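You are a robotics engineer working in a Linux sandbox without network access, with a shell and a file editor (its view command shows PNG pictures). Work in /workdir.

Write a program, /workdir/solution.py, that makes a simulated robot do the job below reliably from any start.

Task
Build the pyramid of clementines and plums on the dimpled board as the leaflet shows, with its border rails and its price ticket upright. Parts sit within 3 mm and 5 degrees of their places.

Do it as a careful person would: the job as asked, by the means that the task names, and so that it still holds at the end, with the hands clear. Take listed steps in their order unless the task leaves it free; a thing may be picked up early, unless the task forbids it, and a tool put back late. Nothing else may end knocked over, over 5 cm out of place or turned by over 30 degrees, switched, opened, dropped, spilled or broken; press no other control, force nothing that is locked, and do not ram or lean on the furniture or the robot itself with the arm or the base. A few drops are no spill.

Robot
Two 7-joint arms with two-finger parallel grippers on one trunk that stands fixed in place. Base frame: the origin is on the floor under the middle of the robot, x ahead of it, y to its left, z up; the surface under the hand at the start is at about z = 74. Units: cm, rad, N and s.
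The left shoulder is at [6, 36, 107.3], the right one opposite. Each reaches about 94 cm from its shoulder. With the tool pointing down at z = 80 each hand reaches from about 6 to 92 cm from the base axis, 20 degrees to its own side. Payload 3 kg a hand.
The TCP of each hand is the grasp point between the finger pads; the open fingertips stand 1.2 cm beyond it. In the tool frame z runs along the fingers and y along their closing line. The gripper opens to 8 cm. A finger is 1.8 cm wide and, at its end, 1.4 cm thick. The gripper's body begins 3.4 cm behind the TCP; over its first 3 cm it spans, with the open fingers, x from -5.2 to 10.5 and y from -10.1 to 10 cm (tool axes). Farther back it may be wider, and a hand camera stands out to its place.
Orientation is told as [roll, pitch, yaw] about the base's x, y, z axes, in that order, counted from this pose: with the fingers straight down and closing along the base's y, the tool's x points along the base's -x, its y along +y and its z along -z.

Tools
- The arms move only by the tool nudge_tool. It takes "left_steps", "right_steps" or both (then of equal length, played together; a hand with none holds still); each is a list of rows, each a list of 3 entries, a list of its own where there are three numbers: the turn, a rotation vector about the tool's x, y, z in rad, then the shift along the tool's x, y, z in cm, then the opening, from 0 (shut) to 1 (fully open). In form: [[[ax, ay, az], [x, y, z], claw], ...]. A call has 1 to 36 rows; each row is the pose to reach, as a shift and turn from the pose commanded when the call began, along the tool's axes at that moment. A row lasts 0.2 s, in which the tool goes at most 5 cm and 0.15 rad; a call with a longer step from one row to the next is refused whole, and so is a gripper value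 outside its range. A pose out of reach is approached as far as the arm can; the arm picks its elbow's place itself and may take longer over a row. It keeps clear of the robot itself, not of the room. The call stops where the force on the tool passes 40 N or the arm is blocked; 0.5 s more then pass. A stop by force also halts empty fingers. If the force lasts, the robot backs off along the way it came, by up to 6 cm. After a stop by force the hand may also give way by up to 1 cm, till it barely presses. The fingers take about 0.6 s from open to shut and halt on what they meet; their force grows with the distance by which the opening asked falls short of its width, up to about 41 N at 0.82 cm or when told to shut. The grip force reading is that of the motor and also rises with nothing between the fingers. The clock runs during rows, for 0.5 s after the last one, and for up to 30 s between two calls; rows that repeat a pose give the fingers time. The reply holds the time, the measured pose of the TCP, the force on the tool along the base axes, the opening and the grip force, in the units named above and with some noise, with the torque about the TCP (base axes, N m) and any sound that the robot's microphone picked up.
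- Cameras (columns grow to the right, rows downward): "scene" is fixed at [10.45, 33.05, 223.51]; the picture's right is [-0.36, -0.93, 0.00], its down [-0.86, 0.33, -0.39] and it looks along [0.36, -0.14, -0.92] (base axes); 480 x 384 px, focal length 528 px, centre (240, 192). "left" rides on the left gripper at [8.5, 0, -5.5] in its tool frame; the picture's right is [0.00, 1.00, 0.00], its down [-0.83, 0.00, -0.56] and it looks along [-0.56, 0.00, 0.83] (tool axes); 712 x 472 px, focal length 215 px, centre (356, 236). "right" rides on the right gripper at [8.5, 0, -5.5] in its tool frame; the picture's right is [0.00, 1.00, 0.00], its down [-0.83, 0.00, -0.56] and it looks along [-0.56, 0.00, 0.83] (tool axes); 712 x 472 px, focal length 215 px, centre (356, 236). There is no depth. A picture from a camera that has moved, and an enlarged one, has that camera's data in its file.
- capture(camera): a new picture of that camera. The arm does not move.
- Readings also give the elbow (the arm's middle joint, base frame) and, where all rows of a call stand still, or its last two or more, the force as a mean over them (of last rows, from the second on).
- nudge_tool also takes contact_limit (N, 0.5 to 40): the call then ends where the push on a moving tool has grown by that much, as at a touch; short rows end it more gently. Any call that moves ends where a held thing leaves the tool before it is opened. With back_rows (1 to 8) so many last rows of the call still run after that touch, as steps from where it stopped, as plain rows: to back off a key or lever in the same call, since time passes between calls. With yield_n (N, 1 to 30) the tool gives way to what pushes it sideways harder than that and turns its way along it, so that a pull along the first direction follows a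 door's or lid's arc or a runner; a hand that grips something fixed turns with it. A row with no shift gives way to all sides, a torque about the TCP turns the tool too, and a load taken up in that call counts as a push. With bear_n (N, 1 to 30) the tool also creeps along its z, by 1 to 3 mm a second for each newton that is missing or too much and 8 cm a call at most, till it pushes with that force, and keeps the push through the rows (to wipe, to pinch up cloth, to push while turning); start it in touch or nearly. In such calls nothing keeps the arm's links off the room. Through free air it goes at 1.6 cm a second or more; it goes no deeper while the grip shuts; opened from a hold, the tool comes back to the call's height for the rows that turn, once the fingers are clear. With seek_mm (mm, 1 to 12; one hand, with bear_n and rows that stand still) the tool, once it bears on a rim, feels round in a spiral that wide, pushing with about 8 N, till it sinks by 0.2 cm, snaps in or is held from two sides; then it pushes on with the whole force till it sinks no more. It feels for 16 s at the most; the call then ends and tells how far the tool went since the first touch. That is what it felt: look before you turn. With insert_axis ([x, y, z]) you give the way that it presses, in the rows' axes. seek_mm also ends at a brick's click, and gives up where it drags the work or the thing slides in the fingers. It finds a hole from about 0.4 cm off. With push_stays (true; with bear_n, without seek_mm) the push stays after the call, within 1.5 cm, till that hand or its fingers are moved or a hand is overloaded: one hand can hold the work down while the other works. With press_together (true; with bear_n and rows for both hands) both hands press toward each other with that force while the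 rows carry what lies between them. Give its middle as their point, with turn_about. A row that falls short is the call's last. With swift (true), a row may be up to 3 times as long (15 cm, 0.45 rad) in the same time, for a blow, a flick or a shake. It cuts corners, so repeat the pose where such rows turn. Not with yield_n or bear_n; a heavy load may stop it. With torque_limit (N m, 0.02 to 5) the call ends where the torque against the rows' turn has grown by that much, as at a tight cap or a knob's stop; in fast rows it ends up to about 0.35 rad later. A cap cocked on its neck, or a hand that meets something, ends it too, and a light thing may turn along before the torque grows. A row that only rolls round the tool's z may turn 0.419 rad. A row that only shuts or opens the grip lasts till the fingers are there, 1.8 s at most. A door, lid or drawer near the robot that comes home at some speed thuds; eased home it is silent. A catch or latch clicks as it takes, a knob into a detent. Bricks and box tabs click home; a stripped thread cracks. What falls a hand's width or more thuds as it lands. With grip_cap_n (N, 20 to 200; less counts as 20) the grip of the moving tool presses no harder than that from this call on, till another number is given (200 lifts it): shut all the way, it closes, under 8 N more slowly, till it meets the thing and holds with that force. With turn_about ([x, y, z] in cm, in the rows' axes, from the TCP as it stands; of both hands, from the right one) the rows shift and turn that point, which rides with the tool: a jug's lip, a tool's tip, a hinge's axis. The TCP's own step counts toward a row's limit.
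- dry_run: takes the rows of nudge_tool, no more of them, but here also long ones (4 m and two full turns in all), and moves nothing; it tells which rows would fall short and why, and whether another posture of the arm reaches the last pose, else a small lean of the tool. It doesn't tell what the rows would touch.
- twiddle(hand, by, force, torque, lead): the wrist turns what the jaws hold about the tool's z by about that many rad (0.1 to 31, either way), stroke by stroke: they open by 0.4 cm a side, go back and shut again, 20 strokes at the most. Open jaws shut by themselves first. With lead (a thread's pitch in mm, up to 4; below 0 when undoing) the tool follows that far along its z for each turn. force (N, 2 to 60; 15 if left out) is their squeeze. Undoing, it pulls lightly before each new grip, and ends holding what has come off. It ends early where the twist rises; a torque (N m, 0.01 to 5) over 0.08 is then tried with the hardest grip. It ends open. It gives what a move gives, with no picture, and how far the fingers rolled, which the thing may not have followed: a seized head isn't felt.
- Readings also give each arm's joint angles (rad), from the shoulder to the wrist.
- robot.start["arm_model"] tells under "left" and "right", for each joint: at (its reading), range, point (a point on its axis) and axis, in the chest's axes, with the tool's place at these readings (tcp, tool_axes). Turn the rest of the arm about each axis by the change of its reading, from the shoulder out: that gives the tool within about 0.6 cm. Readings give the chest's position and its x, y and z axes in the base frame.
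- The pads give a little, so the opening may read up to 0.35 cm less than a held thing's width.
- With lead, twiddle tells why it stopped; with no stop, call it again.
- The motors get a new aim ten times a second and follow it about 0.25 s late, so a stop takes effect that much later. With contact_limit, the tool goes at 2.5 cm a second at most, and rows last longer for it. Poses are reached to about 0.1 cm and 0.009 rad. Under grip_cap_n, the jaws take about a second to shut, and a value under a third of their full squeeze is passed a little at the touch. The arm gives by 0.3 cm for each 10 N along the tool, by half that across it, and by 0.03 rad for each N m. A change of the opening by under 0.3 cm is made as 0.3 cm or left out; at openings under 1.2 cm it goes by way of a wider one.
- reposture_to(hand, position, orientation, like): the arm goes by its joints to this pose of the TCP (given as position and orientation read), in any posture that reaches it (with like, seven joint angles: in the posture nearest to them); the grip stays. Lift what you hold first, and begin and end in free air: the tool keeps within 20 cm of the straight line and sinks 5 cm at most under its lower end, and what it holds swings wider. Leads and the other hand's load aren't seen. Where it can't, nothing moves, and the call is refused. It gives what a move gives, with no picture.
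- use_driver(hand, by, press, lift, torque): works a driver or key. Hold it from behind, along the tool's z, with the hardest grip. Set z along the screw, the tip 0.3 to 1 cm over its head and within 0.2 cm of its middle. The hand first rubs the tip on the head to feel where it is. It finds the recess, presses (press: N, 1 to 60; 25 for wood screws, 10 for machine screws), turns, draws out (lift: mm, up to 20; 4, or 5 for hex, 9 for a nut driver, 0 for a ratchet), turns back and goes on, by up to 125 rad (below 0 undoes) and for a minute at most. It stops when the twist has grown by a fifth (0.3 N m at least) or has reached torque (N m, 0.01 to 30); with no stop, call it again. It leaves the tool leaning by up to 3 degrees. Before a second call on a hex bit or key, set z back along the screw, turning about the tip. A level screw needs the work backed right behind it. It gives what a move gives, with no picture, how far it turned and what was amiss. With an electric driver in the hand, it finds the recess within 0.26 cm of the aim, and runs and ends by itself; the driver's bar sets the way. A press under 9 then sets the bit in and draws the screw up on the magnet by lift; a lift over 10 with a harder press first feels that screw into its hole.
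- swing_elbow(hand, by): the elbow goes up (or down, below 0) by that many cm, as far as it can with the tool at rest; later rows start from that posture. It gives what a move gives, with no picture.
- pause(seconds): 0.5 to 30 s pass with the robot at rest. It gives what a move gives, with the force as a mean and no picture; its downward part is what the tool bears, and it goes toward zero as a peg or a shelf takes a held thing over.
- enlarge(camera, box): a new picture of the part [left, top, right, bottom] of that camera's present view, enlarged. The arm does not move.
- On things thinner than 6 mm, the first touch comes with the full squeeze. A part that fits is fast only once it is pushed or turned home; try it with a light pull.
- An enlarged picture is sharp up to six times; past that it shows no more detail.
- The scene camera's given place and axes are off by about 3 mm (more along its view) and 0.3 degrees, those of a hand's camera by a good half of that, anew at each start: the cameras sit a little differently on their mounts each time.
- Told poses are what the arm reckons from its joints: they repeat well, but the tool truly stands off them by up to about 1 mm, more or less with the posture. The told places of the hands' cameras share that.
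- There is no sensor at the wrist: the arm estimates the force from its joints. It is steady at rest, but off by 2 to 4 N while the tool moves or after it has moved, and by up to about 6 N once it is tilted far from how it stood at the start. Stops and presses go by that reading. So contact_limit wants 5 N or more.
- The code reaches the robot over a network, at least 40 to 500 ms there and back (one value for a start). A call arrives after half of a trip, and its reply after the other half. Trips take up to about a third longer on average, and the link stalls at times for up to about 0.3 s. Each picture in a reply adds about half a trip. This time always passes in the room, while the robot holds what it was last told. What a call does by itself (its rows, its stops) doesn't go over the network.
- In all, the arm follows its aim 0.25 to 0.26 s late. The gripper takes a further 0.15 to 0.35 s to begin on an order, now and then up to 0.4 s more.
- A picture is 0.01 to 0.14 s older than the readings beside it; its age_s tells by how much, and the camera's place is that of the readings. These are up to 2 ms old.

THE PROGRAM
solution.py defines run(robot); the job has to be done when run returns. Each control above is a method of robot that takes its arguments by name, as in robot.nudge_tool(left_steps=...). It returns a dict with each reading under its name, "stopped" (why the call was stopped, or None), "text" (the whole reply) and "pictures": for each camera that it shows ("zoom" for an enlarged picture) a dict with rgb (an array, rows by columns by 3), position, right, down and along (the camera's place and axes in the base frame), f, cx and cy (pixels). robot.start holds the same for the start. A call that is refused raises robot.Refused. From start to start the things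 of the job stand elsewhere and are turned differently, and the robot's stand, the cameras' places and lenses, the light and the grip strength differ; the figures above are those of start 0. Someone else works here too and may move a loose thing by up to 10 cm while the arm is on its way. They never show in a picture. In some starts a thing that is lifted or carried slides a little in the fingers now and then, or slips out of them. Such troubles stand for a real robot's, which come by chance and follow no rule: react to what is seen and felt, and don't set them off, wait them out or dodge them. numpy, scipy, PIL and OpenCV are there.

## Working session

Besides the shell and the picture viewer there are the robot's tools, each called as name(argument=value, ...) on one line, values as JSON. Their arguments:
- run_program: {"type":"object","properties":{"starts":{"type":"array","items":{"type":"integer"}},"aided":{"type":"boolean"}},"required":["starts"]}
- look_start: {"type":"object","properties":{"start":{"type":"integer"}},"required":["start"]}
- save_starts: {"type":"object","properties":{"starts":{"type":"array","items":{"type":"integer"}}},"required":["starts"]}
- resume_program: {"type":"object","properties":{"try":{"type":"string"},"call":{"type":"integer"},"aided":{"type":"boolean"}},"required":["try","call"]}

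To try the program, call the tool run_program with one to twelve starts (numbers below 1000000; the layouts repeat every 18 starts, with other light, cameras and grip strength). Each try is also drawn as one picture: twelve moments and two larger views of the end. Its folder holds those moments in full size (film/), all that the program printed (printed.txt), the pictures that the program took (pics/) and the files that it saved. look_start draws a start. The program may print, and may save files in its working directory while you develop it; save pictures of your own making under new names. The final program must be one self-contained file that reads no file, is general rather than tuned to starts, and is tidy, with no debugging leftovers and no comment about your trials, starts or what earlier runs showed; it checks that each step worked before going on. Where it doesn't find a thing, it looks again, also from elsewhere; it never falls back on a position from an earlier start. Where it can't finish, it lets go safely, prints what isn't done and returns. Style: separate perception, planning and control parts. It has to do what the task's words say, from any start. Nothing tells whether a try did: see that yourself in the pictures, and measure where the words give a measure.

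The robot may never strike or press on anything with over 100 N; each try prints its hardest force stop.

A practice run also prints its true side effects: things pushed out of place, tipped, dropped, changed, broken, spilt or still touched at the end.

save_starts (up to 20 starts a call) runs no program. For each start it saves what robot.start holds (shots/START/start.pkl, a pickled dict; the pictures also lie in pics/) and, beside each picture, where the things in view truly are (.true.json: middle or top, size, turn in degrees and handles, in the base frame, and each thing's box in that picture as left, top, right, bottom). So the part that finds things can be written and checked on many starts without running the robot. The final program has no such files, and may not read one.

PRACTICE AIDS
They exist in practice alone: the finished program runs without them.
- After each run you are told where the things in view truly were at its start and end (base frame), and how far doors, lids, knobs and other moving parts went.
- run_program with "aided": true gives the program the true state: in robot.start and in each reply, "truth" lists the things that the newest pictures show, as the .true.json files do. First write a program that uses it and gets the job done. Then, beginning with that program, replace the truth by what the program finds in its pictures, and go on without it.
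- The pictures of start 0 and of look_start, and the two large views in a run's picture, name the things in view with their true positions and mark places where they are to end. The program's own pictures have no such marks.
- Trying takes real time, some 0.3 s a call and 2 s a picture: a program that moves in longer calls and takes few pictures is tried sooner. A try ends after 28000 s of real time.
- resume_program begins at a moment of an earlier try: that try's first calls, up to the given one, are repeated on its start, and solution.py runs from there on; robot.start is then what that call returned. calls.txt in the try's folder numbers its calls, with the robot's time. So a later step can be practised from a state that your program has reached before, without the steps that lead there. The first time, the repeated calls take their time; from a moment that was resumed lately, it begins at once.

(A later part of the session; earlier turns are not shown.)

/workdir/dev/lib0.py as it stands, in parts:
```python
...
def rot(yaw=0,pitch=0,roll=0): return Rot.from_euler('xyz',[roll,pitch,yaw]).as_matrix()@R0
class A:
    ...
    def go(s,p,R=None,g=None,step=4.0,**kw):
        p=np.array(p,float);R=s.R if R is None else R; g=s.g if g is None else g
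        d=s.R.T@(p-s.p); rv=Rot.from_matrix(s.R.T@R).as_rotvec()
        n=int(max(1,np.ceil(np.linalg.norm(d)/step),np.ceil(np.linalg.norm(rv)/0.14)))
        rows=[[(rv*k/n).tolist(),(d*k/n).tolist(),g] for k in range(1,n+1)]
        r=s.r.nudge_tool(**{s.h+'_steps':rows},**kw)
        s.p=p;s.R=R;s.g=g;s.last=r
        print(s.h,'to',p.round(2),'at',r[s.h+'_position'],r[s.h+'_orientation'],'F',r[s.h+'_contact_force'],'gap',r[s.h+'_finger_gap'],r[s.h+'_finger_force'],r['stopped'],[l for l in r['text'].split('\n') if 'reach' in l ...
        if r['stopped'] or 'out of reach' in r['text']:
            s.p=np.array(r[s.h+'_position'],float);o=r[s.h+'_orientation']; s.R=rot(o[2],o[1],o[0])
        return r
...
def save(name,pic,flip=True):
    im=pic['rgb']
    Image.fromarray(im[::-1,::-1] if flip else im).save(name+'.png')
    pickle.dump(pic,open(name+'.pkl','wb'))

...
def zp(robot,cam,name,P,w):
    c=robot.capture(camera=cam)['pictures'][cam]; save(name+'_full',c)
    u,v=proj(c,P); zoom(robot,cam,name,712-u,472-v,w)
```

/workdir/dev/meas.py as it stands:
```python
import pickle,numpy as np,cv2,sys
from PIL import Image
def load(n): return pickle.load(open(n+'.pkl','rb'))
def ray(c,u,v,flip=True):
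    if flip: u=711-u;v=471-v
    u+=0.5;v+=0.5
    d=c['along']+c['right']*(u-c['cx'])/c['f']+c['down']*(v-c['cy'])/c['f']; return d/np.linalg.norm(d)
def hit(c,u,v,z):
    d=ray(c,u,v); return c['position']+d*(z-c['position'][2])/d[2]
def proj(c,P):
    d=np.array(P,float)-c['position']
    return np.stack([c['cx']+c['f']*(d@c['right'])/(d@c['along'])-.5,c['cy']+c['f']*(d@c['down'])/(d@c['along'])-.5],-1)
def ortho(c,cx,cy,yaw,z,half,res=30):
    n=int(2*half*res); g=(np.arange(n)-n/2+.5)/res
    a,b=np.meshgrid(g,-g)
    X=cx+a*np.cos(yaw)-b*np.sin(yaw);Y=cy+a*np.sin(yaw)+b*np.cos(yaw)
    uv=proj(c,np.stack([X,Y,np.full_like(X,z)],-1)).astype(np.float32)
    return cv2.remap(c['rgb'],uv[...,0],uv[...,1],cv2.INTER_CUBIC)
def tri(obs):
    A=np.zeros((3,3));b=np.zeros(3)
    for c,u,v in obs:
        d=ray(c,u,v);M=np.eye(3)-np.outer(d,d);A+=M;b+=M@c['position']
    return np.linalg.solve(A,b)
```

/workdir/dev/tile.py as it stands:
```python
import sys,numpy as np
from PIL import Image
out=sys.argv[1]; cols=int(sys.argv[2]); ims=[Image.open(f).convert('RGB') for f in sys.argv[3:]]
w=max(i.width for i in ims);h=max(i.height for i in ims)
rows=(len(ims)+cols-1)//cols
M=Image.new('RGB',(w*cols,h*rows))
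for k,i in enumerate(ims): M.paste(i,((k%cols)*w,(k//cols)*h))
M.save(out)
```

View /workdir/view/a.png

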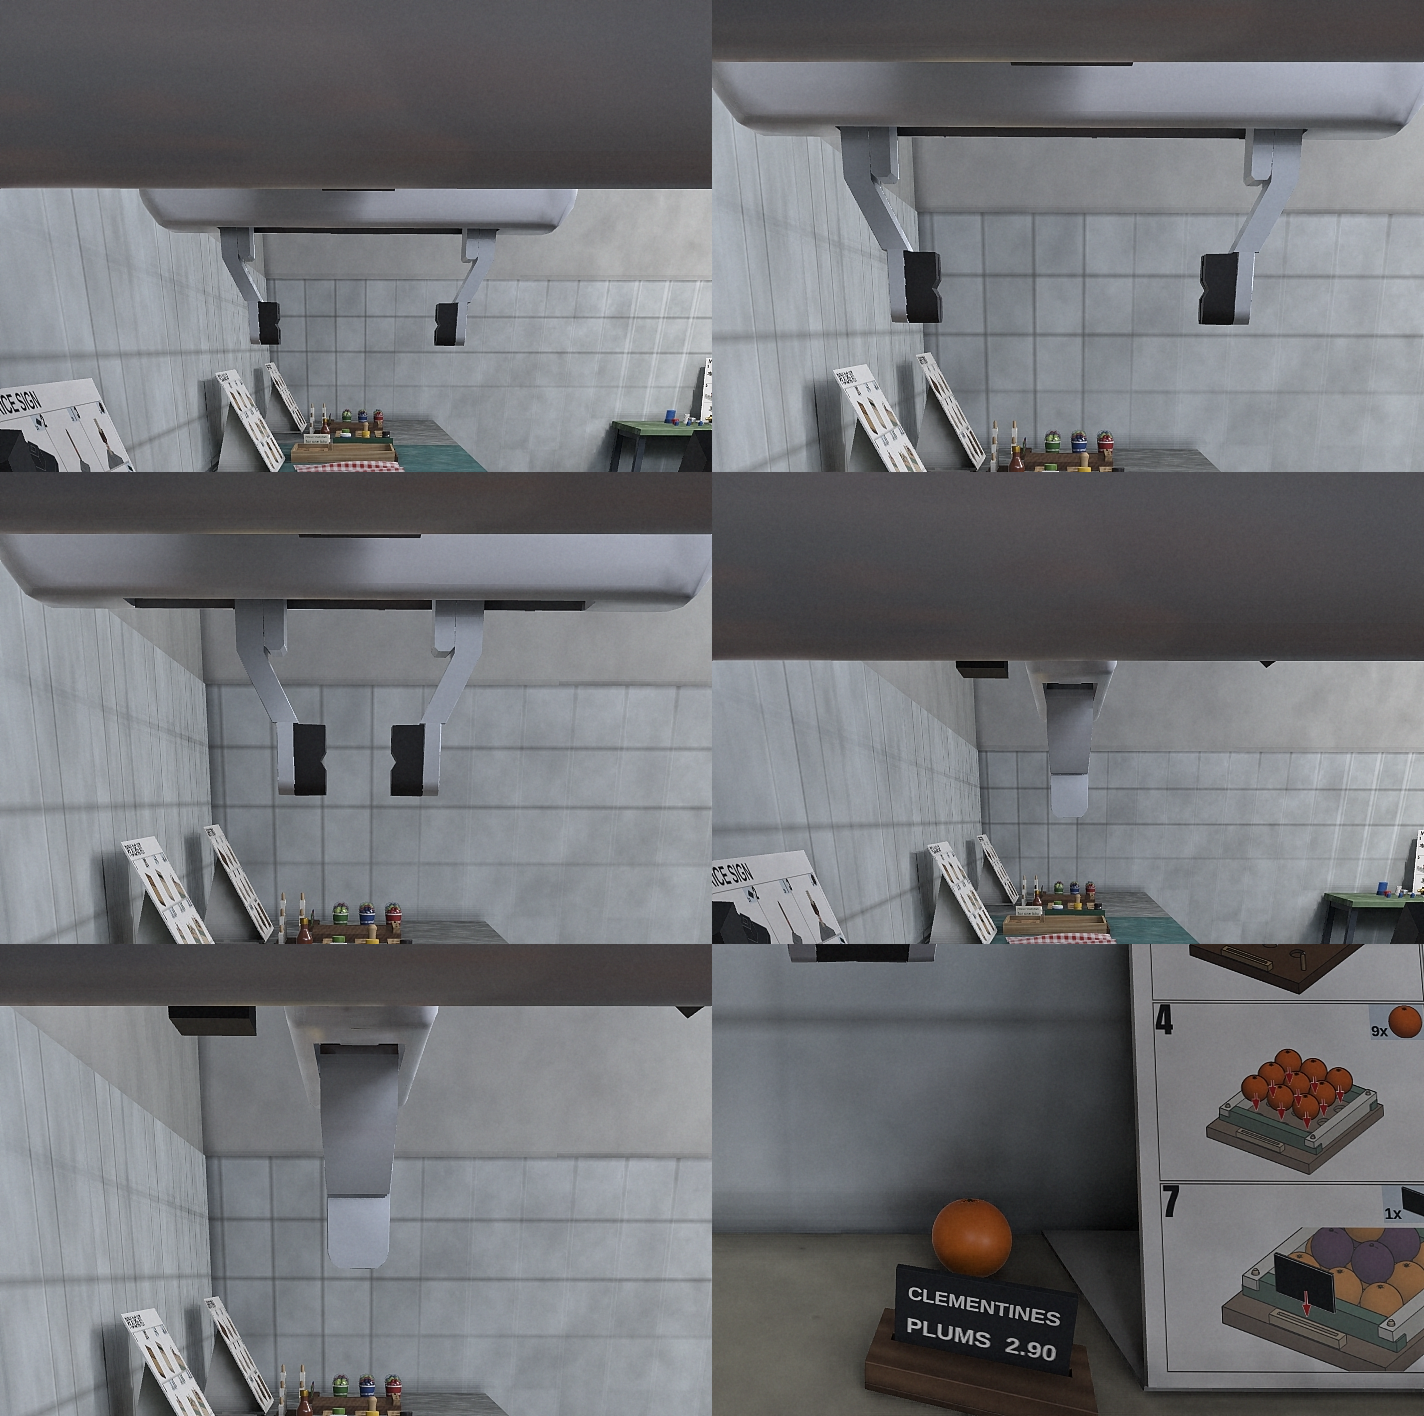

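```bash
cd /workdir; cat dev/lib0.py > solution.py; cat >> solution.py <<'E'
def run(robot):
    L=A(robot,'left');R=A(robot,'right')
    R.go([45,-15,108])
    L.go([45,30,112],rot(-np.pi/2,-0.6))
    R.go([45,-12,100],rot(np.pi/2))
    zp(robot,'left','h0',[45,-12,110],240)
    R.go([45,-12,100],rot(0))
    zp(robot,'left','h2',[45,-12,110],240)
    R.go([50,-35,108],rot(0),g=0)
    L.go([55,40,105],rot(0,0),g=0)
    L.go([68,45,100],rot(-0.8,-0.4))
    zp(robot,'left','side',[68,10,85],400)
    L.go([72,45,100],rot(-1.2,-0.4))
    zp(robot,'left','side2',[68,10,85],400)
    L.go([55,55,100],rot(0,-0.5))
    zp(robot,'left','back',[62,40,76],200)
    L.go([60,55,100],rot(-1.5,0))
    L.go([68,55,98],rot(-2.0,0))
    zp(robot,'left','back2',[58,35,76],300)
E
```

```text
(no output)
```

run_program(starts=[17])

```text
start 17: the program ran to its end; ended at 32 s after 23 calls; force stops 3, the hardest at 114 N; side effects: none; picture: runs/006_start17/film.png
truly, at the start (base frame, cm): dimpled display board middle [39.1, 0.8, 76.7], turned -178.0 degrees; green border rail middle [29.5, -30.9, 75.4], turned -88.0 degrees; green border rail middle [36.5, -28.5, 75.4], turned -88.0 degrees; white border rail middle [41.8, -34.6, 75.4], turned 94.0 degrees; white border rail middle [47.9, -32.4, 75.4], turned -91.0 degrees; clementine middle [38.0, 39.7, 77.1], turned -159.0 degrees; clementine middle [38.3, 32.9, 77.1], turned -158.0 degrees; clementine middle [33.8, 53.6, 76.4], turned 19.0 degrees; clementine middle [27.6, 24.1, 76.4], turned 57.0 degrees; clementine middle [44.8, 39.9, 77.1], turned -69.0 degrees; clementine middle [47.8, 47.5, 76.4], turned 0.0 degrees; clementine middle [28.5, 35.0, 76.4], turned -118.0 degrees; clementine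 middle [66.5, 28.7, 76.4], turned 92.0 degrees; clementine middle [66.3, 44.2, 76.4], turned -115.0 degrees; clementine middle [51.9, 33.4, 77.1], turned -88.0 degrees; plum middle [55.1, -20.9, 77.1], turned 143.0 degrees
truly, at the end (base frame, cm): dimpled display board middle [39.1, 0.8, 76.7], turned -178.0 degrees; green border rail middle [29.5, -30.9, 75.4], turned -88.0 degrees; green border rail middle [36.5, -28.5, 75.4], turned -88.0 degrees; white border rail middle [41.8, -34.6, 75.4], turned 94.0 degrees; white border rail middle [47.9, -32.4, 75.4], turned -91.0 degrees; clementine middle [38.0, 39.7, 77.1], turned -159.0 degrees; clementine middle [38.3, 32.9, 77.1], turned -158.0 degrees; clementine middle [33.8, 53.6, 76.4], turned 19.0 degrees; clementine middle [27.6, 24.1, 76.4], turned 57.0 degrees; clementine middle [44.8, 39.9, 77.1], turned -69.0 degrees; clementine middle [47.8, 47.5, 76.4], turned 0.0 degrees; clementine middle [28.5, 35.0, 76.4], turned -118.0 degrees; clementine middle [66.5, 28.7, 76.4], turned 92.0 degrees; clementine middle [66.3, 44.2, 76.4], turned -115.0 degrees; clementine middle [51.9, 33.4, 77.1], turned -88.0 degrees; plum middle [55.1, -20.9, 77.1], turned 143.0 degrees
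right to [ 45. -15. 108.] at [44.98, -14.98, 107.94] [-0.002, -0.003, 0.002] F [2.0, -1.3, 1.7] gap 8.0 0.0 None []
left to [ 45.  30. 112.] at [45.06, 29.99, 112.07] [0.0, -0.604, -1.576] F [0.0, 0.7, 0.7] gap 8.0 0.1 None []
right to [ 45. -12. 100.] at [45.03, -12.03, 100.06] [0.002, 0.001, 1.574] F [0.8, -0.1, 0.3] gap 8.0 0.0 None []
right to [ 45. -12. 100.] at [45.01, -12.04, 100.02] [0.0, -0.002, -0.003] F [0.5, 0.2, -0.3] gap 8.0 0.0 None []
right to [ 50. -35. 108.] at [49.96, -35.05, 108.02] [0.005, -0.003, -0.003] F [0.1, 0.0, -0.3] gap 0.0 20.9 None []
left to [ 55.  40. 105.] at [55.01, 40.01, 105.06] [-0.002, 0.0, 0.005] F [-1.4, -0.4, 0.6] gap 0.0 22.9 None []
left to [ 68.  45. 100.] at [67.6, 44.88, 100.23] [-0.007, -0.379, -0.768] F [-2.1, 1.4, 1.2] gap 0.97 1.4 stopped in row 7 (left hand): the force on the tool passed its limit at 108 N (the readings are from after the stop); the commanded pose is now the measured one ['stops so far: 1, the hardest at 108 N', 'stopped in row 7 (left hand): the force on the tool passed its limit at 108 N (the readings are from after the stop); the commanded pose is now the measured one']
left to [ 72.  45. 100.] at [67.44, 45.08, 100.07] [0.0, -0.389, -0.796] F [-6.9, -2.3, 1.6] gap 0.0 0.1 stopped in row 2 (left hand): the force on the tool passed its limit at 51 N (the readings are from after the stop); the commanded pose is now the measured one ['stops so far: 2, the hardest at 108 N', 'stopped in row 2 (left hand): the force on the tool passed its limit at 51 N (the readings are from after the stop); the commanded pose is now the measured one']
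left to [ 55.  55. 100.] at [55.22, 55.14, 100.03] [-0.006, -0.499, -0.002] F [-1.7, -1.2, -0.3] gap 0.0 0.1 None ['stops so far: 2, the hardest at 108 N']
left to [ 60.  55. 100.] at [60.14, 55.06, 99.94] [-0.005, 0.002, -1.512] F [0.2, -0.9, 2.1] gap 0.0 0.2 None ['stops so far: 2, the hardest at 108 N']
left to [68. 55. 98.] at [64.41, 55.66, 98.64] [0.023, 0.004, -1.834] F [-3.7, 2.4, 0.6] gap 0.0 0.1 stopped in row 4 (left hand): the force on the tool passed its limit at 114 N (the readings are from after the stop); the commanded pose is now the measured one ['stops so far: 3, the hardest at 114 N', 'stopped in row 4 (left hand): the force on the tool passed its limit at 114 N (the readings are from after the stop); the commanded pose is now the measured one']
```

```bash
cd /workdir; d=runs/006_start17; python3 dev/tile.py view/a.png 2 $d/h0.png $d/h2.png $d/side.png $d/side2.png $d/back.png $d/back2.png
```

```text
(no output)
```

View /workdir/view/a.png

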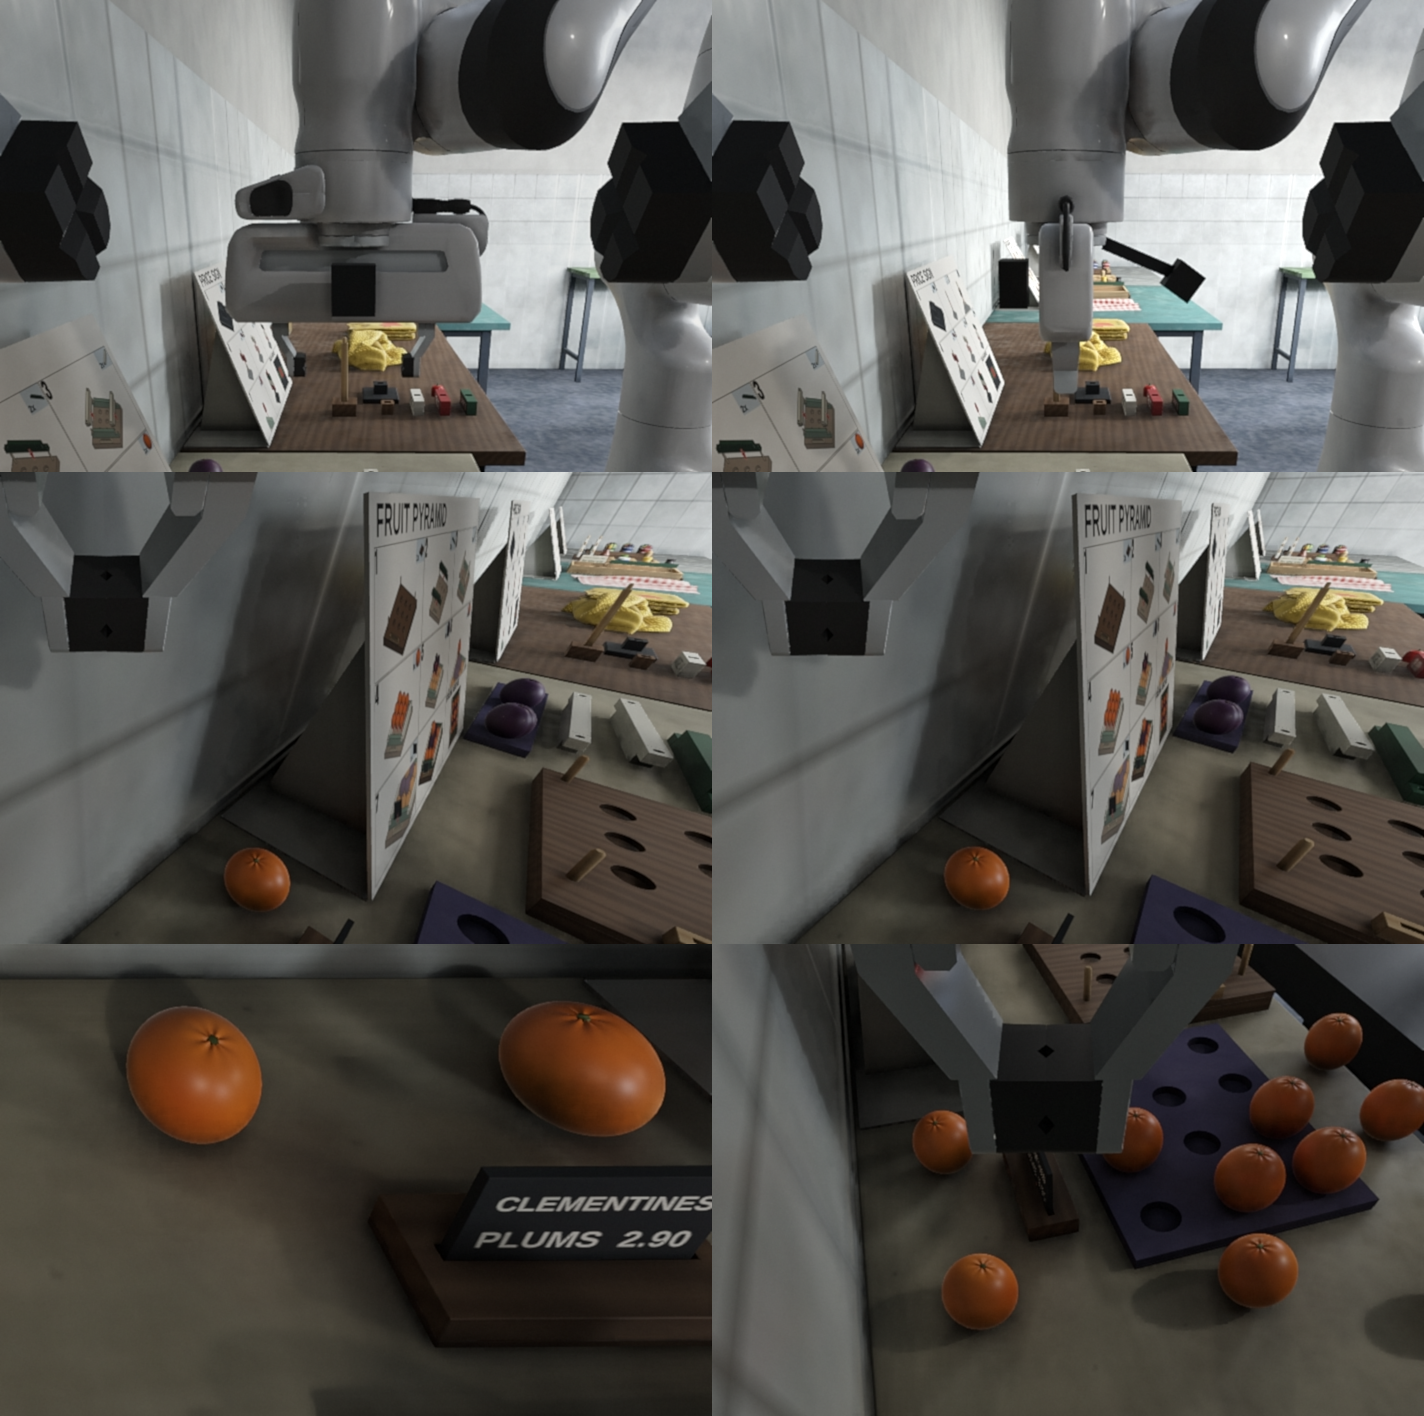

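```bash
cd /workdir; cat > dev/m3.py <<'E'
import sys; sys.path.insert(0,'dev')
from meas import *
np.set_printoptions(precision=2,suppress=True)
def plane(c,u,v,ax,val):
    d=ray(c,u,v); return c['position']+d*(val-c['position'][ax])/d[ax]
lz=load('runs/003_start0/leafz');l2=load('runs/003_start0/leaf2')
print('top right',plane(lz,579,130,1,-15.7),plane(l2,533,94,1,-15.7),plane(lz,565,414,1,-15.7))
s=load('runs/005_start0/side')
print('after touch',hit(s,1145-712,1391-944,74),plane(s,1130-712,0,1,26.7),plane(s,1143-712,1375-944,1,26.7), hit(s,1043-712,1231-944,74),hit(s,800-712,1234-944,74))
s=load('runs/006_start17/side');s2=load('runs/006_start17/side2')
print('17',hit(s,371,899-472,74),hit(s,222,819-472,74),hit(s,272,786-472,74),hit(s,366,830-472,74))
y=hit(s,371,899-472,74)[1]
print(plane(s,369,492-472,1,y),plane(s,363,493-472,1,y), plane(s,362,643-472,1,hit(s,272,786-472,74)[1]))
# hand
h0=load('runs/006_start17/h0');h2=load('runs/006_start17/h2')
ims=[]
for c in (h0,h2,load('runs/005_start0/h0b'),load('runs/005_start0/h2b')):
    o=np.array([45,-12,100.]) if c in (h0,h2) and False else None
E
cat >> dev/m3.py <<'E'
def side(c,o,dy=0,res=20):
    a,b=np.meshgrid(np.arange(-16,16,1/res),np.arange(32,-3,-1/res))
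    P=np.stack([o[0]-a,np.full_like(a,o[1]+dy),o[2]+b],-1)
    uv=proj(c,P).astype(np.float32)
    im=cv2.remap(c['rgb'],uv[...,0],uv[...,1],cv2.INTER_CUBIC)
    im[::2*res,::3]=(255,255,0);im[::3,::2*res]=(255,255,0)
    im[32*res,:]=(255,0,0);im[:,16*res]=(255,0,0)
    return im
Image.fromarray(np.vstack([np.hstack([side(h0,[45.03,-12.03,100.06]),side(h2,[45.01,-12.04,100.02])]),np.hstack([side(load('runs/005_start0/h0b'),[49.94,-12.06,108.01]),side(load('runs/005_start0/h2b'),[49.98,-12.02,108.02],2)])[450:]])).save('view/a.png')
E
sed -i '/o=np.array(\[45,-12,100.\]) if c/c\    pass' dev/m3.py; python3 dev/m3.py
```

```text
top right [ 90.72 -15.7  102.47] [ 89.65 -15.7  102.51] [ 79.4 -15.7  73.8]
after touch [79.26 26.72 74.  ] [86.48 26.7  94.18] [79.64 26.7  74.55] [93.76 26.49 74.  ] [93.26 44.46 74.  ]
17 [59.12 21.56 74.  ] [73.32 22.26 74.  ] [72.3  13.01 74.  ] [62.13 12.84 74.  ]
[ 69.45  21.56 102.6 ] [ 69.76  21.56 102.55] [68.73 13.01 91.92]
```

View /workdir/view/a.png

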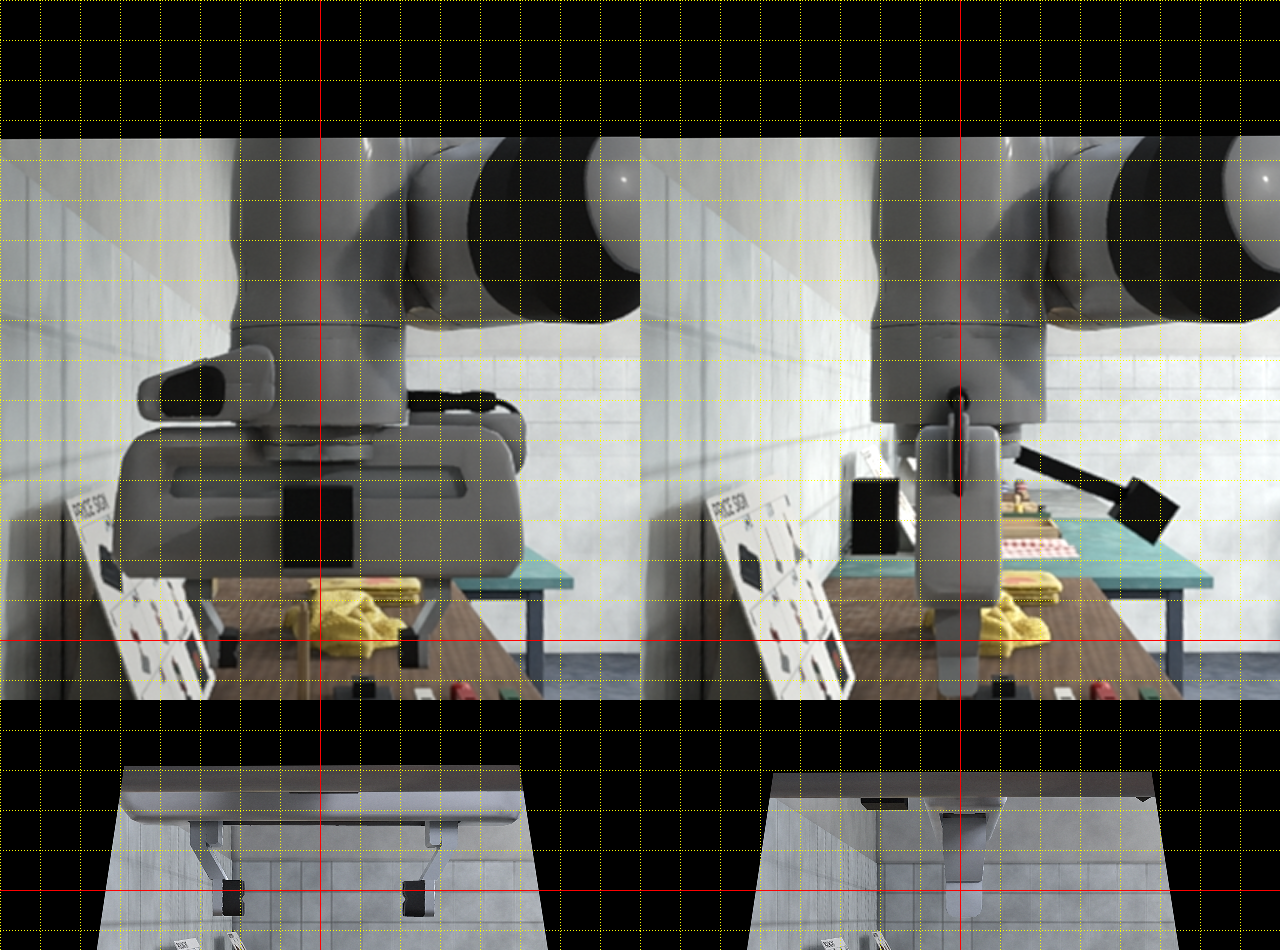

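```bash
cd /workdir; cat dev/lib0.py > solution.py; cat >> solution.py <<'E'
def run(robot):
    L=A(robot,'left');R=A(robot,'right')
    R.go([62,-32,95],rot(0.9,-0.5))
    L.go([55,25,105],rot(0,0),g=0)
    zp(robot,'right','ref',[74,10,86],300)
    for k,(y,z) in enumerate([(10,88),(28,88),(10,82),(10,97)]):
        x=69.2+(z-74.2)*0.364-1.46
        L.go([x-5,y,z+3],rot(0,-0.5))
        L.go([x-1,y,z])
        for j in range(7):
            r=L.go([x-1+0.5*(j+1),y,z],step=0.25)
            f=robot.pause(seconds=0.5)['left_contact_force']; print('   pen',0.5*(j+1)-1,f)
            if abs(f[0])>9 or r['stopped']: break
        if k<2: zp(robot,'right',f'push{k}',[74,10,86],300)
        L.go([x-5,y,z+3])
E
```

```text
(no output)
```

run_program(starts=[6])

```text
start 6: the program ran to its end; ended at 74 s after 70 calls; force stops 1, the hardest at 40 N; side effects: none; picture: runs/007_start6/film.png
truly, at the start (base frame, cm): dimpled display board middle [52.1, 9.5, 76.7], turned -75.0 degrees; green border rail middle [42.9, -20.6, 75.4], turned -87.0 degrees; green border rail middle [47.0, -18.0, 75.4], turned -90.0 degrees; white border rail middle [51.8, -19.8, 75.4], turned -91.0 degrees; white border rail middle [56.4, -21.8, 75.4], turned -86.0 degrees; clementine middle [55.9, 62.1, 76.4], turned 50.0 degrees; clementine middle [38.9, 36.5, 76.4], turned 111.0 degrees; clementine middle [47.0, 37.6, 77.1], turned 95.0 degrees; clementine middle [47.0, 30.8, 77.1], turned 13.0 degrees; clementine middle [53.7, 51.2, 77.1], turned -71.0 degrees; clementine middle [38.7, 44.6, 76.4], turned 39.0 degrees; clementine middle [53.7, 37.6, 77.1], turned 57.0 degrees; clementine middle [53.8, 30.8, 77.1], turned -74.0 degrees; clementine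 middle [76.1, 49.8, 76.4], turned -172.0 degrees; clementine middle [76.2, 38.6, 76.4], turned -165.0 degrees; plum middle [65.3, -9.8, 77.1], turned 145.0 degrees
truly, at the end (base frame, cm): dimpled display board middle [52.1, 9.5, 76.7], turned -75.0 degrees; green border rail middle [42.9, -20.6, 75.4], turned -87.0 degrees; green border rail middle [47.0, -18.0, 75.4], turned -90.0 degrees; white border rail middle [51.8, -19.8, 75.4], turned -91.0 degrees; white border rail middle [56.4, -21.8, 75.4], turned -86.0 degrees; clementine middle [55.9, 62.1, 76.4], turned 50.0 degrees; clementine middle [38.9, 36.5, 76.4], turned 111.0 degrees; clementine middle [47.0, 37.6, 77.1], turned 95.0 degrees; clementine middle [47.0, 30.8, 77.1], turned 13.0 degrees; clementine middle [53.7, 51.2, 77.1], turned -71.0 degrees; clementine middle [38.7, 44.6, 76.4], turned 39.0 degrees; clementine middle [53.7, 37.6, 77.1], turned 57.0 degrees; clementine middle [53.8, 30.8, 77.1], turned -74.0 degrees; clementine middle [76.1, 49.8, 76.4], turned -172.0 degrees; clementine middle [76.2, 38.6, 76.4], turned -165.0 degrees; plum middle [65.3, -9.8, 77.1], turned 145.0 degrees
] F [-1.0, 0.4, 0.7] gap 0.0 0.1 None ['stops so far: 1, the hardest at 40 N']
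   pen -0.5 [-0.8, 0.4, 0.7]
left to [70.58 10.   82.  ] at [70.58, 10.06, 81.83] [0.002, -0.497, -0.002] F [-0.1, 0.7, 0.9] gap 0.0 0.0 None ['stops so far: 1, the hardest at 40 N']
   pen 0.0 [-0.1, 0.6, 1.0]
left to [71.08 10.   82.  ] at [70.97, 10.04, 81.94] [0.002, -0.497, 0.0] F [-5.0, 0.6, 1.7] gap 0.0 0.0 None ['stops so far: 1, the hardest at 40 N']
   pen 0.5 [-4.9, 0.5, 1.8]
left to [71.58 10.   82.  ] at [71.2, 10.01, 82.13] [0.002, -0.497, -0.002] F [-14.0, 0.8, 6.3] gap 0.0 0.1 None ['stops so far: 1, the hardest at 40 N']
   pen 1.0 [-13.9, 0.6, 6.2]
left to [65.58 10.   85.  ] at [65.64, 10.14, 84.81] [0.0, -0.501, 0.0] F [1.5, 2.1, -0.2] gap 0.0 0.1 None ['stops so far: 1, the hardest at 40 N']
left to [ 71.04  10.   100.  ] at [71.06, 10.06, 99.81] [0.002, -0.499, 0.0] F [0.5, 2.2, -0.2] gap 0.0 0.0 None ['stops so far: 1, the hardest at 40 N']
left to [75.04 10.   97.  ] at [75.02, 10.03, 96.78] [0.0, -0.497, 0.0] F [0.5, 0.1, 1.5] gap 0.0 0.0 None ['stops so far: 1, the hardest at 40 N']
left to [75.54 10.   97.  ] at [75.49, 10.02, 96.7] [0.002, -0.499, 0.0] F [0.0, 0.4, -0.5] gap 0.0 0.1 None ['stops so far: 1, the hardest at 40 N']
   pen -0.5 [-0.1, 0.3, -0.5]
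left to [76.04 10.   97.  ] at [76.01, 10.04, 96.72] [0.0, -0.499, 0.0] F [-1.7, 1.3, 0.1] gap 0.0 0.0 None ['stops so far: 1, the hardest at 40 N']
   pen 0.0 [-1.1, 1.2, 0.0]
left to [76.54 10.   97.  ] at [76.48, 9.97, 96.8] [0.0, -0.499, 0.0] F [-2.4, 1.3, 0.0] gap 0.0 0.1 None ['stops so far: 1, the hardest at 40 N']
   pen 0.5 [-2.6, 1.4, -0.1]
left to [77.04 10.   97.  ] at [76.99, 10.01, 96.7] [0.002, -0.497, 0.0] F [-1.4, 1.0, 0.6] gap 0.0 0.1 None ['stops so far: 1, the hardest at 40 N']
   pen 1.0 [-1.0, 1.0, 1.2]
left to [77.54 10.   97.  ] at [77.54, 9.97, 96.77] [0.002, -0.499, 0.0] F [-1.8, 0.3, 0.7] gap 0.0 0.0 None ['stops so far: 1, the hardest at 40 N']
   pen 1.5 [-1.7, 0.4, 0.6]
left to [78.04 10.   97.  ] at [78.01, 9.98, 96.83] [0.0, -0.499, 0.0] F [-2.4, -0.4, 2.6] gap 0.0 0.1 None ['stops so far: 1, the hardest at 40 N']
   pen 2.0 [-2.3, -0.7, 1.8]
left to [78.54 10.   97.  ] at [78.57, 10.01, 96.79] [0.002, -0.499, 0.0] F [-3.0, 0.7, 3.0] gap 0.0 0.0 None ['stops so far: 1, the hardest at 40 N']
   pen 2.5 [-2.6, 0.6, 2.6]
left to [ 71.04  10.   100.  ] at [71.02, 10.05, 99.7] [0.0, -0.501, 0.0] F [1.0, 0.8, -0.6] gap 0.0 0.1 None ['stops so far: 1, the hardest at 40 N']
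```

```bash
cd /workdir; d=runs/007_start6; cut -c1-170 $d/printed.txt | head -45; python3 dev/tile.py view/a.png 2 $d/ref.png $d/push0.png $d/push1.png
```

```text
right to [ 62. -32.  95.] at [62.07, -31.98, 95.02] [-0.002, -0.502, 0.904] F [-2.4, -2.1, 2.1] gap 8.0 0.0 None []
left to [ 55.  25. 105.] at [55.0, 25.03, 105.05] [0.002, 0.0, 0.004] F [-0.1, -0.5, 0.9] gap 0.0 20.8 None []
left to [67.76 10.   91.  ] at [67.83, 10.12, 90.99] [0.002, -0.498, -0.003] F [-0.7, 0.5, 0.3] gap 0.0 20.9 None []
left to [71.76 10.   88.  ] at [71.78, 10.16, 88.02] [0.0, -0.498, -0.002] F [-0.1, 0.3, 1.0] gap 0.0 20.0 None []
left to [72.26 10.   88.  ] at [72.25, 9.96, 87.97] [-0.002, -0.501, 0.0] F [-1.0, 1.9, -0.8] gap 0.0 20.6 None []
   pen -0.5 [-1.0, 1.9, -0.7]
left to [72.76 10.   88.  ] at [72.72, 9.99, 88.01] [-0.002, -0.501, 0.0] F [-0.7, 1.3, -0.3] gap 0.0 20.2 None []
   pen 0.0 [-0.7, 1.2, -0.5]
left to [73.26 10.   88.  ] at [73.21, 9.94, 87.99] [-0.002, -0.501, 0.0] F [-3.0, 1.2, 0.9] gap 0.0 21.1 None []
   pen 0.5 [-2.8, 1.2, 0.6]
left to [73.76 10.   88.  ] at [73.69, 9.99, 88.06] [-0.002, -0.501, 0.0] F [-3.2, 2.2, 1.1] gap 0.0 20.5 None []
   pen 1.0 [-3.0, 2.2, 1.1]
left to [74.26 10.   88.  ] at [74.17, 9.92, 88.38] [-0.002, -0.504, 0.0] F [-5.5, 2.6, 5.5] gap 0.0 20.5 None []
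   pen 1.5 [-5.3, 2.8, 5.1]
left to [74.76 10.   88.  ] at [74.67, 9.93, 88.69] [-0.004, -0.51, 0.0] F [-7.4, 3.5, 10.7] gap 0.0 20.5 None []
   pen 2.0 [-7.5, 3.6, 10.5]
left to [75.26 10.   88.  ] at [74.91, 9.87, 88.96] [-0.005, -0.512, 0.001] F [-1.8, 0.8, 2.9] gap 0.97 0.0 stopped in row 2 (left hand): the force on the tool passed its
   pen 2.5 [-1.8, 2.7, 3.1]
left to [67.76 10.   91.  ] at [67.82, 10.16, 90.72] [-0.005, -0.512, 0.003] F [0.5, 1.2, 0.7] gap 0.0 0.0 None ['stops so far: 1, the hardest at 40 N']
left to [67.76 28.   91.  ] at [67.76, 27.95, 90.84] [0.002, -0.499, -0.003] F [0.3, 0.8, 1.3] gap 0.0 0.0 None ['stops so far: 1, the hardest at 40 N']
left to [71.76 28.   88.  ] at [71.75, 28.03, 87.86] [0.002, -0.499, -0.003] F [0.8, -0.3, 0.5] gap 0.0 0.1 None ['stops so far: 1, the hardest at 40 N']
left to [72.26 28.   88.  ] at [72.24, 28.08, 87.86] [0.002, -0.499, -0.003] F [-0.7, -0.1, 0.4] gap 0.0 0.0 None ['stops so far: 1, the hardest at 40 N']
   pen -0.5 [-0.6, 0.0, 0.5]
left to [72.76 28.   88.  ] at [72.78, 28.09, 87.81] [0.002, -0.499, -0.003] F [-1.2, 0.3, 1.0] gap 0.0 0.0 None ['stops so far: 1, the hardest at 40 N']
   pen 0.0 [-0.5, 0.2, 0.8]
left to [73.26 28.   88.  ] at [73.16, 28.04, 87.88] [0.002, -0.499, -0.005] F [-3.0, 0.9, 1.1] gap 0.0 0.1 None ['stops so far: 1, the hardest at 40 N']
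   pen 0.5 [-3.0, 0.8, 0.8]
left to [73.76 28.   88.  ] at [73.71, 28.01, 87.93] [0.002, -0.499, -0.003] F [-4.6, -0.1, 2.6] gap 0.0 0.1 None ['stops so far: 1, the hardest at 40 N']
   pen 1.0 [-4.2, -0.4, 1.9]
left to [74.26 28.   88.  ] at [74.14, 27.99, 88.2] [0.002, -0.502, -0.004] F [-6.7, 1.1, 7.4] gap 0.0 0.1 None ['stops so far: 1, the hardest at 40 N']
   pen 1.5 [-6.5, 1.1, 6.5]
left to [74.76 28.   88.  ] at [74.66, 28.0, 88.52] [0.0, -0.508, -0.004] F [-8.7, 1.4, 11.2] gap 0.0 0.2 None ['stops so far: 1, the hardest at 40 N']
   pen 2.0 [-8.5, 1.2, 10.7]
left to [75.26 28.   88.  ] at [74.73, 28.0, 88.56] [0.002, -0.504, -0.004] F [-21.2, 1.1, 13.2] gap 0.0 0.1 None ['stops so far: 1, the hardest at 40 N']
   pen 2.5 [-21.6, 1.1, 13.5]
left to [67.76 28.   91.  ] at [67.74, 28.18, 90.83] [0.002, -0.501, -0.002] F [-0.4, 1.3, -0.1] gap 0.0 0.1 None ['stops so far: 1, the hardest at 40 N']
left to [65.58 10.   85.  ] at [65.62, 10.06, 84.87] [0.004, -0.499, 0.002] F [0.9, 2.0, 1.0] gap 0.0 0.2 None ['stops so far: 1, the hardest at 40 N']
left to [69.58 10.   82.  ] at [69.55, 10.03, 81.8] [0.002, -0.496, 0.0] F [-0.8, 0.0, 0.4] gap 0.0 0.0 None ['stops so far: 1, the hardest at 40 N']
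left to [70.08 10.   82.  ] at [70.07, 10.13, 81.8] [0.0, -0.499, 0.0] F [-1.0, 0.4, 0.7] gap 0.0 0.1 None ['stops so far: 1, the hardest at 40 N']
   pen -0.5 [-0.8, 0.4, 0.7]
left to [70.58 10.   82.  ] at [70.58, 10.06, 81.83] [0.002, -0.497, -0.002] F [-0.1, 0.7, 0.9] gap 0.0 0.0 None ['stops so far: 1, the hardest at 40 N']
   pen 0.0 [-0.1, 0.6, 1.0]
left to [71.08 10.   82.  ] at [70.97, 10.04, 81.94] [0.002, -0.497, 0.0] F [-5.0, 0.6, 1.7] gap 0.0 0.0 None ['stops so far: 1, the hardest at 40 N']
   pen 0.5 [-4.9, 0.5, 1.8]
left to [71.58 10.   82.  ] at [71.2, 10.01, 82.13] [0.002, -0.497, -0.002] F [-14.0, 0.8, 6.3] gap 0.0 0.1 None ['stops so far: 1, the hardest at 40 N']
```

View /workdir/view/a.png

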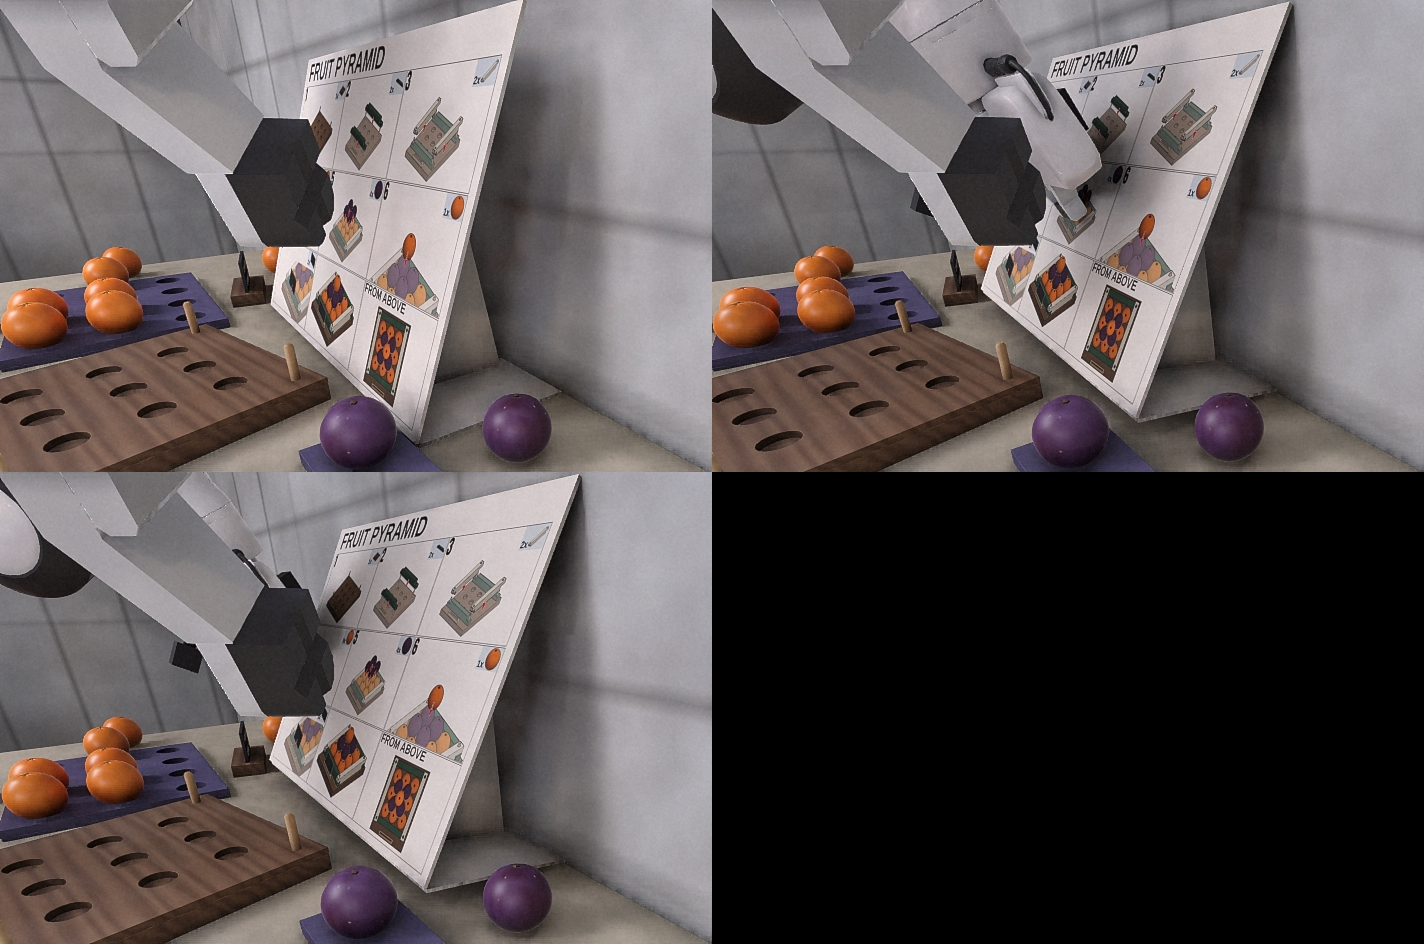

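```bash
cd /workdir; cat dev/lib0.py > solution.py; cat >> solution.py <<'E'
def run(robot):
    L=A(robot,'left');R=A(robot,'right')
    D={}
    def shot(a,name):
        r=robot.capture(camera=a.h); c=r['pictures'][a.h]
        c['truth']=r.get('truth'); c['reading']={k:v for k,v in r.items() if k not in('pictures','truth')}; c['hand']=a.h
        D[name]=c
    b=[t for t in robot.start['truth'] if 'board' in t['name']][0]
    bx,by=b['centre'][:2]
    def go(a,p,Rm): a.go(p,Rm,step=2.5)
    go(L,[38,28,112],rot()); go(R,[38,-28,112],rot())
    shot(L,'L0');shot(R,'R0')
    go(L,[bx+3,by+36,108],rot(0,0.25)); shot(L,'L1')
    go(R,[bx+3,by-32,108],rot(0,0.25)); shot(R,'R1')
    go(R,[bx-2,by-6,96],rot(0,0.2)); shot(R,'R2')
    go(R,[bx-2,by-3,94],rot(np.pi/2,0)); shot(R,'R3')
    go(R,[bx-2,by-3,94],rot(0,0));
    go(R,[bx-2,by-3,94],rot(-np.pi/3,0)); shot(R,'R4')
    go(R,[bx+3,by-26,94],rot(0,0)); shot(R,'R5')
    go(R,[40,-35,108],rot())
    go(L,[bx-2,by+6,96],rot(0,0.2)); shot(L,'L2')
    go(L,[bx-2,by+3,94],rot(-np.pi/2,0)); shot(L,'L3')
    go(L,[bx-2,by+3,94],rot(0,0));
    go(L,[bx-2,by+3,94],rot(np.pi/3,0)); shot(L,'L4')
    go(L,[bx+7,by+34,95],rot(0,0)); shot(L,'L5')
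    pickle.dump(D,open('survey.pkl','wb'))
E
sed -i "s/^        print(s.h,'to'/        if r['stopped'] or 'out of reach' in r['text']: print(s.h,'to'/" solution.py
```

```text
(no output)
```

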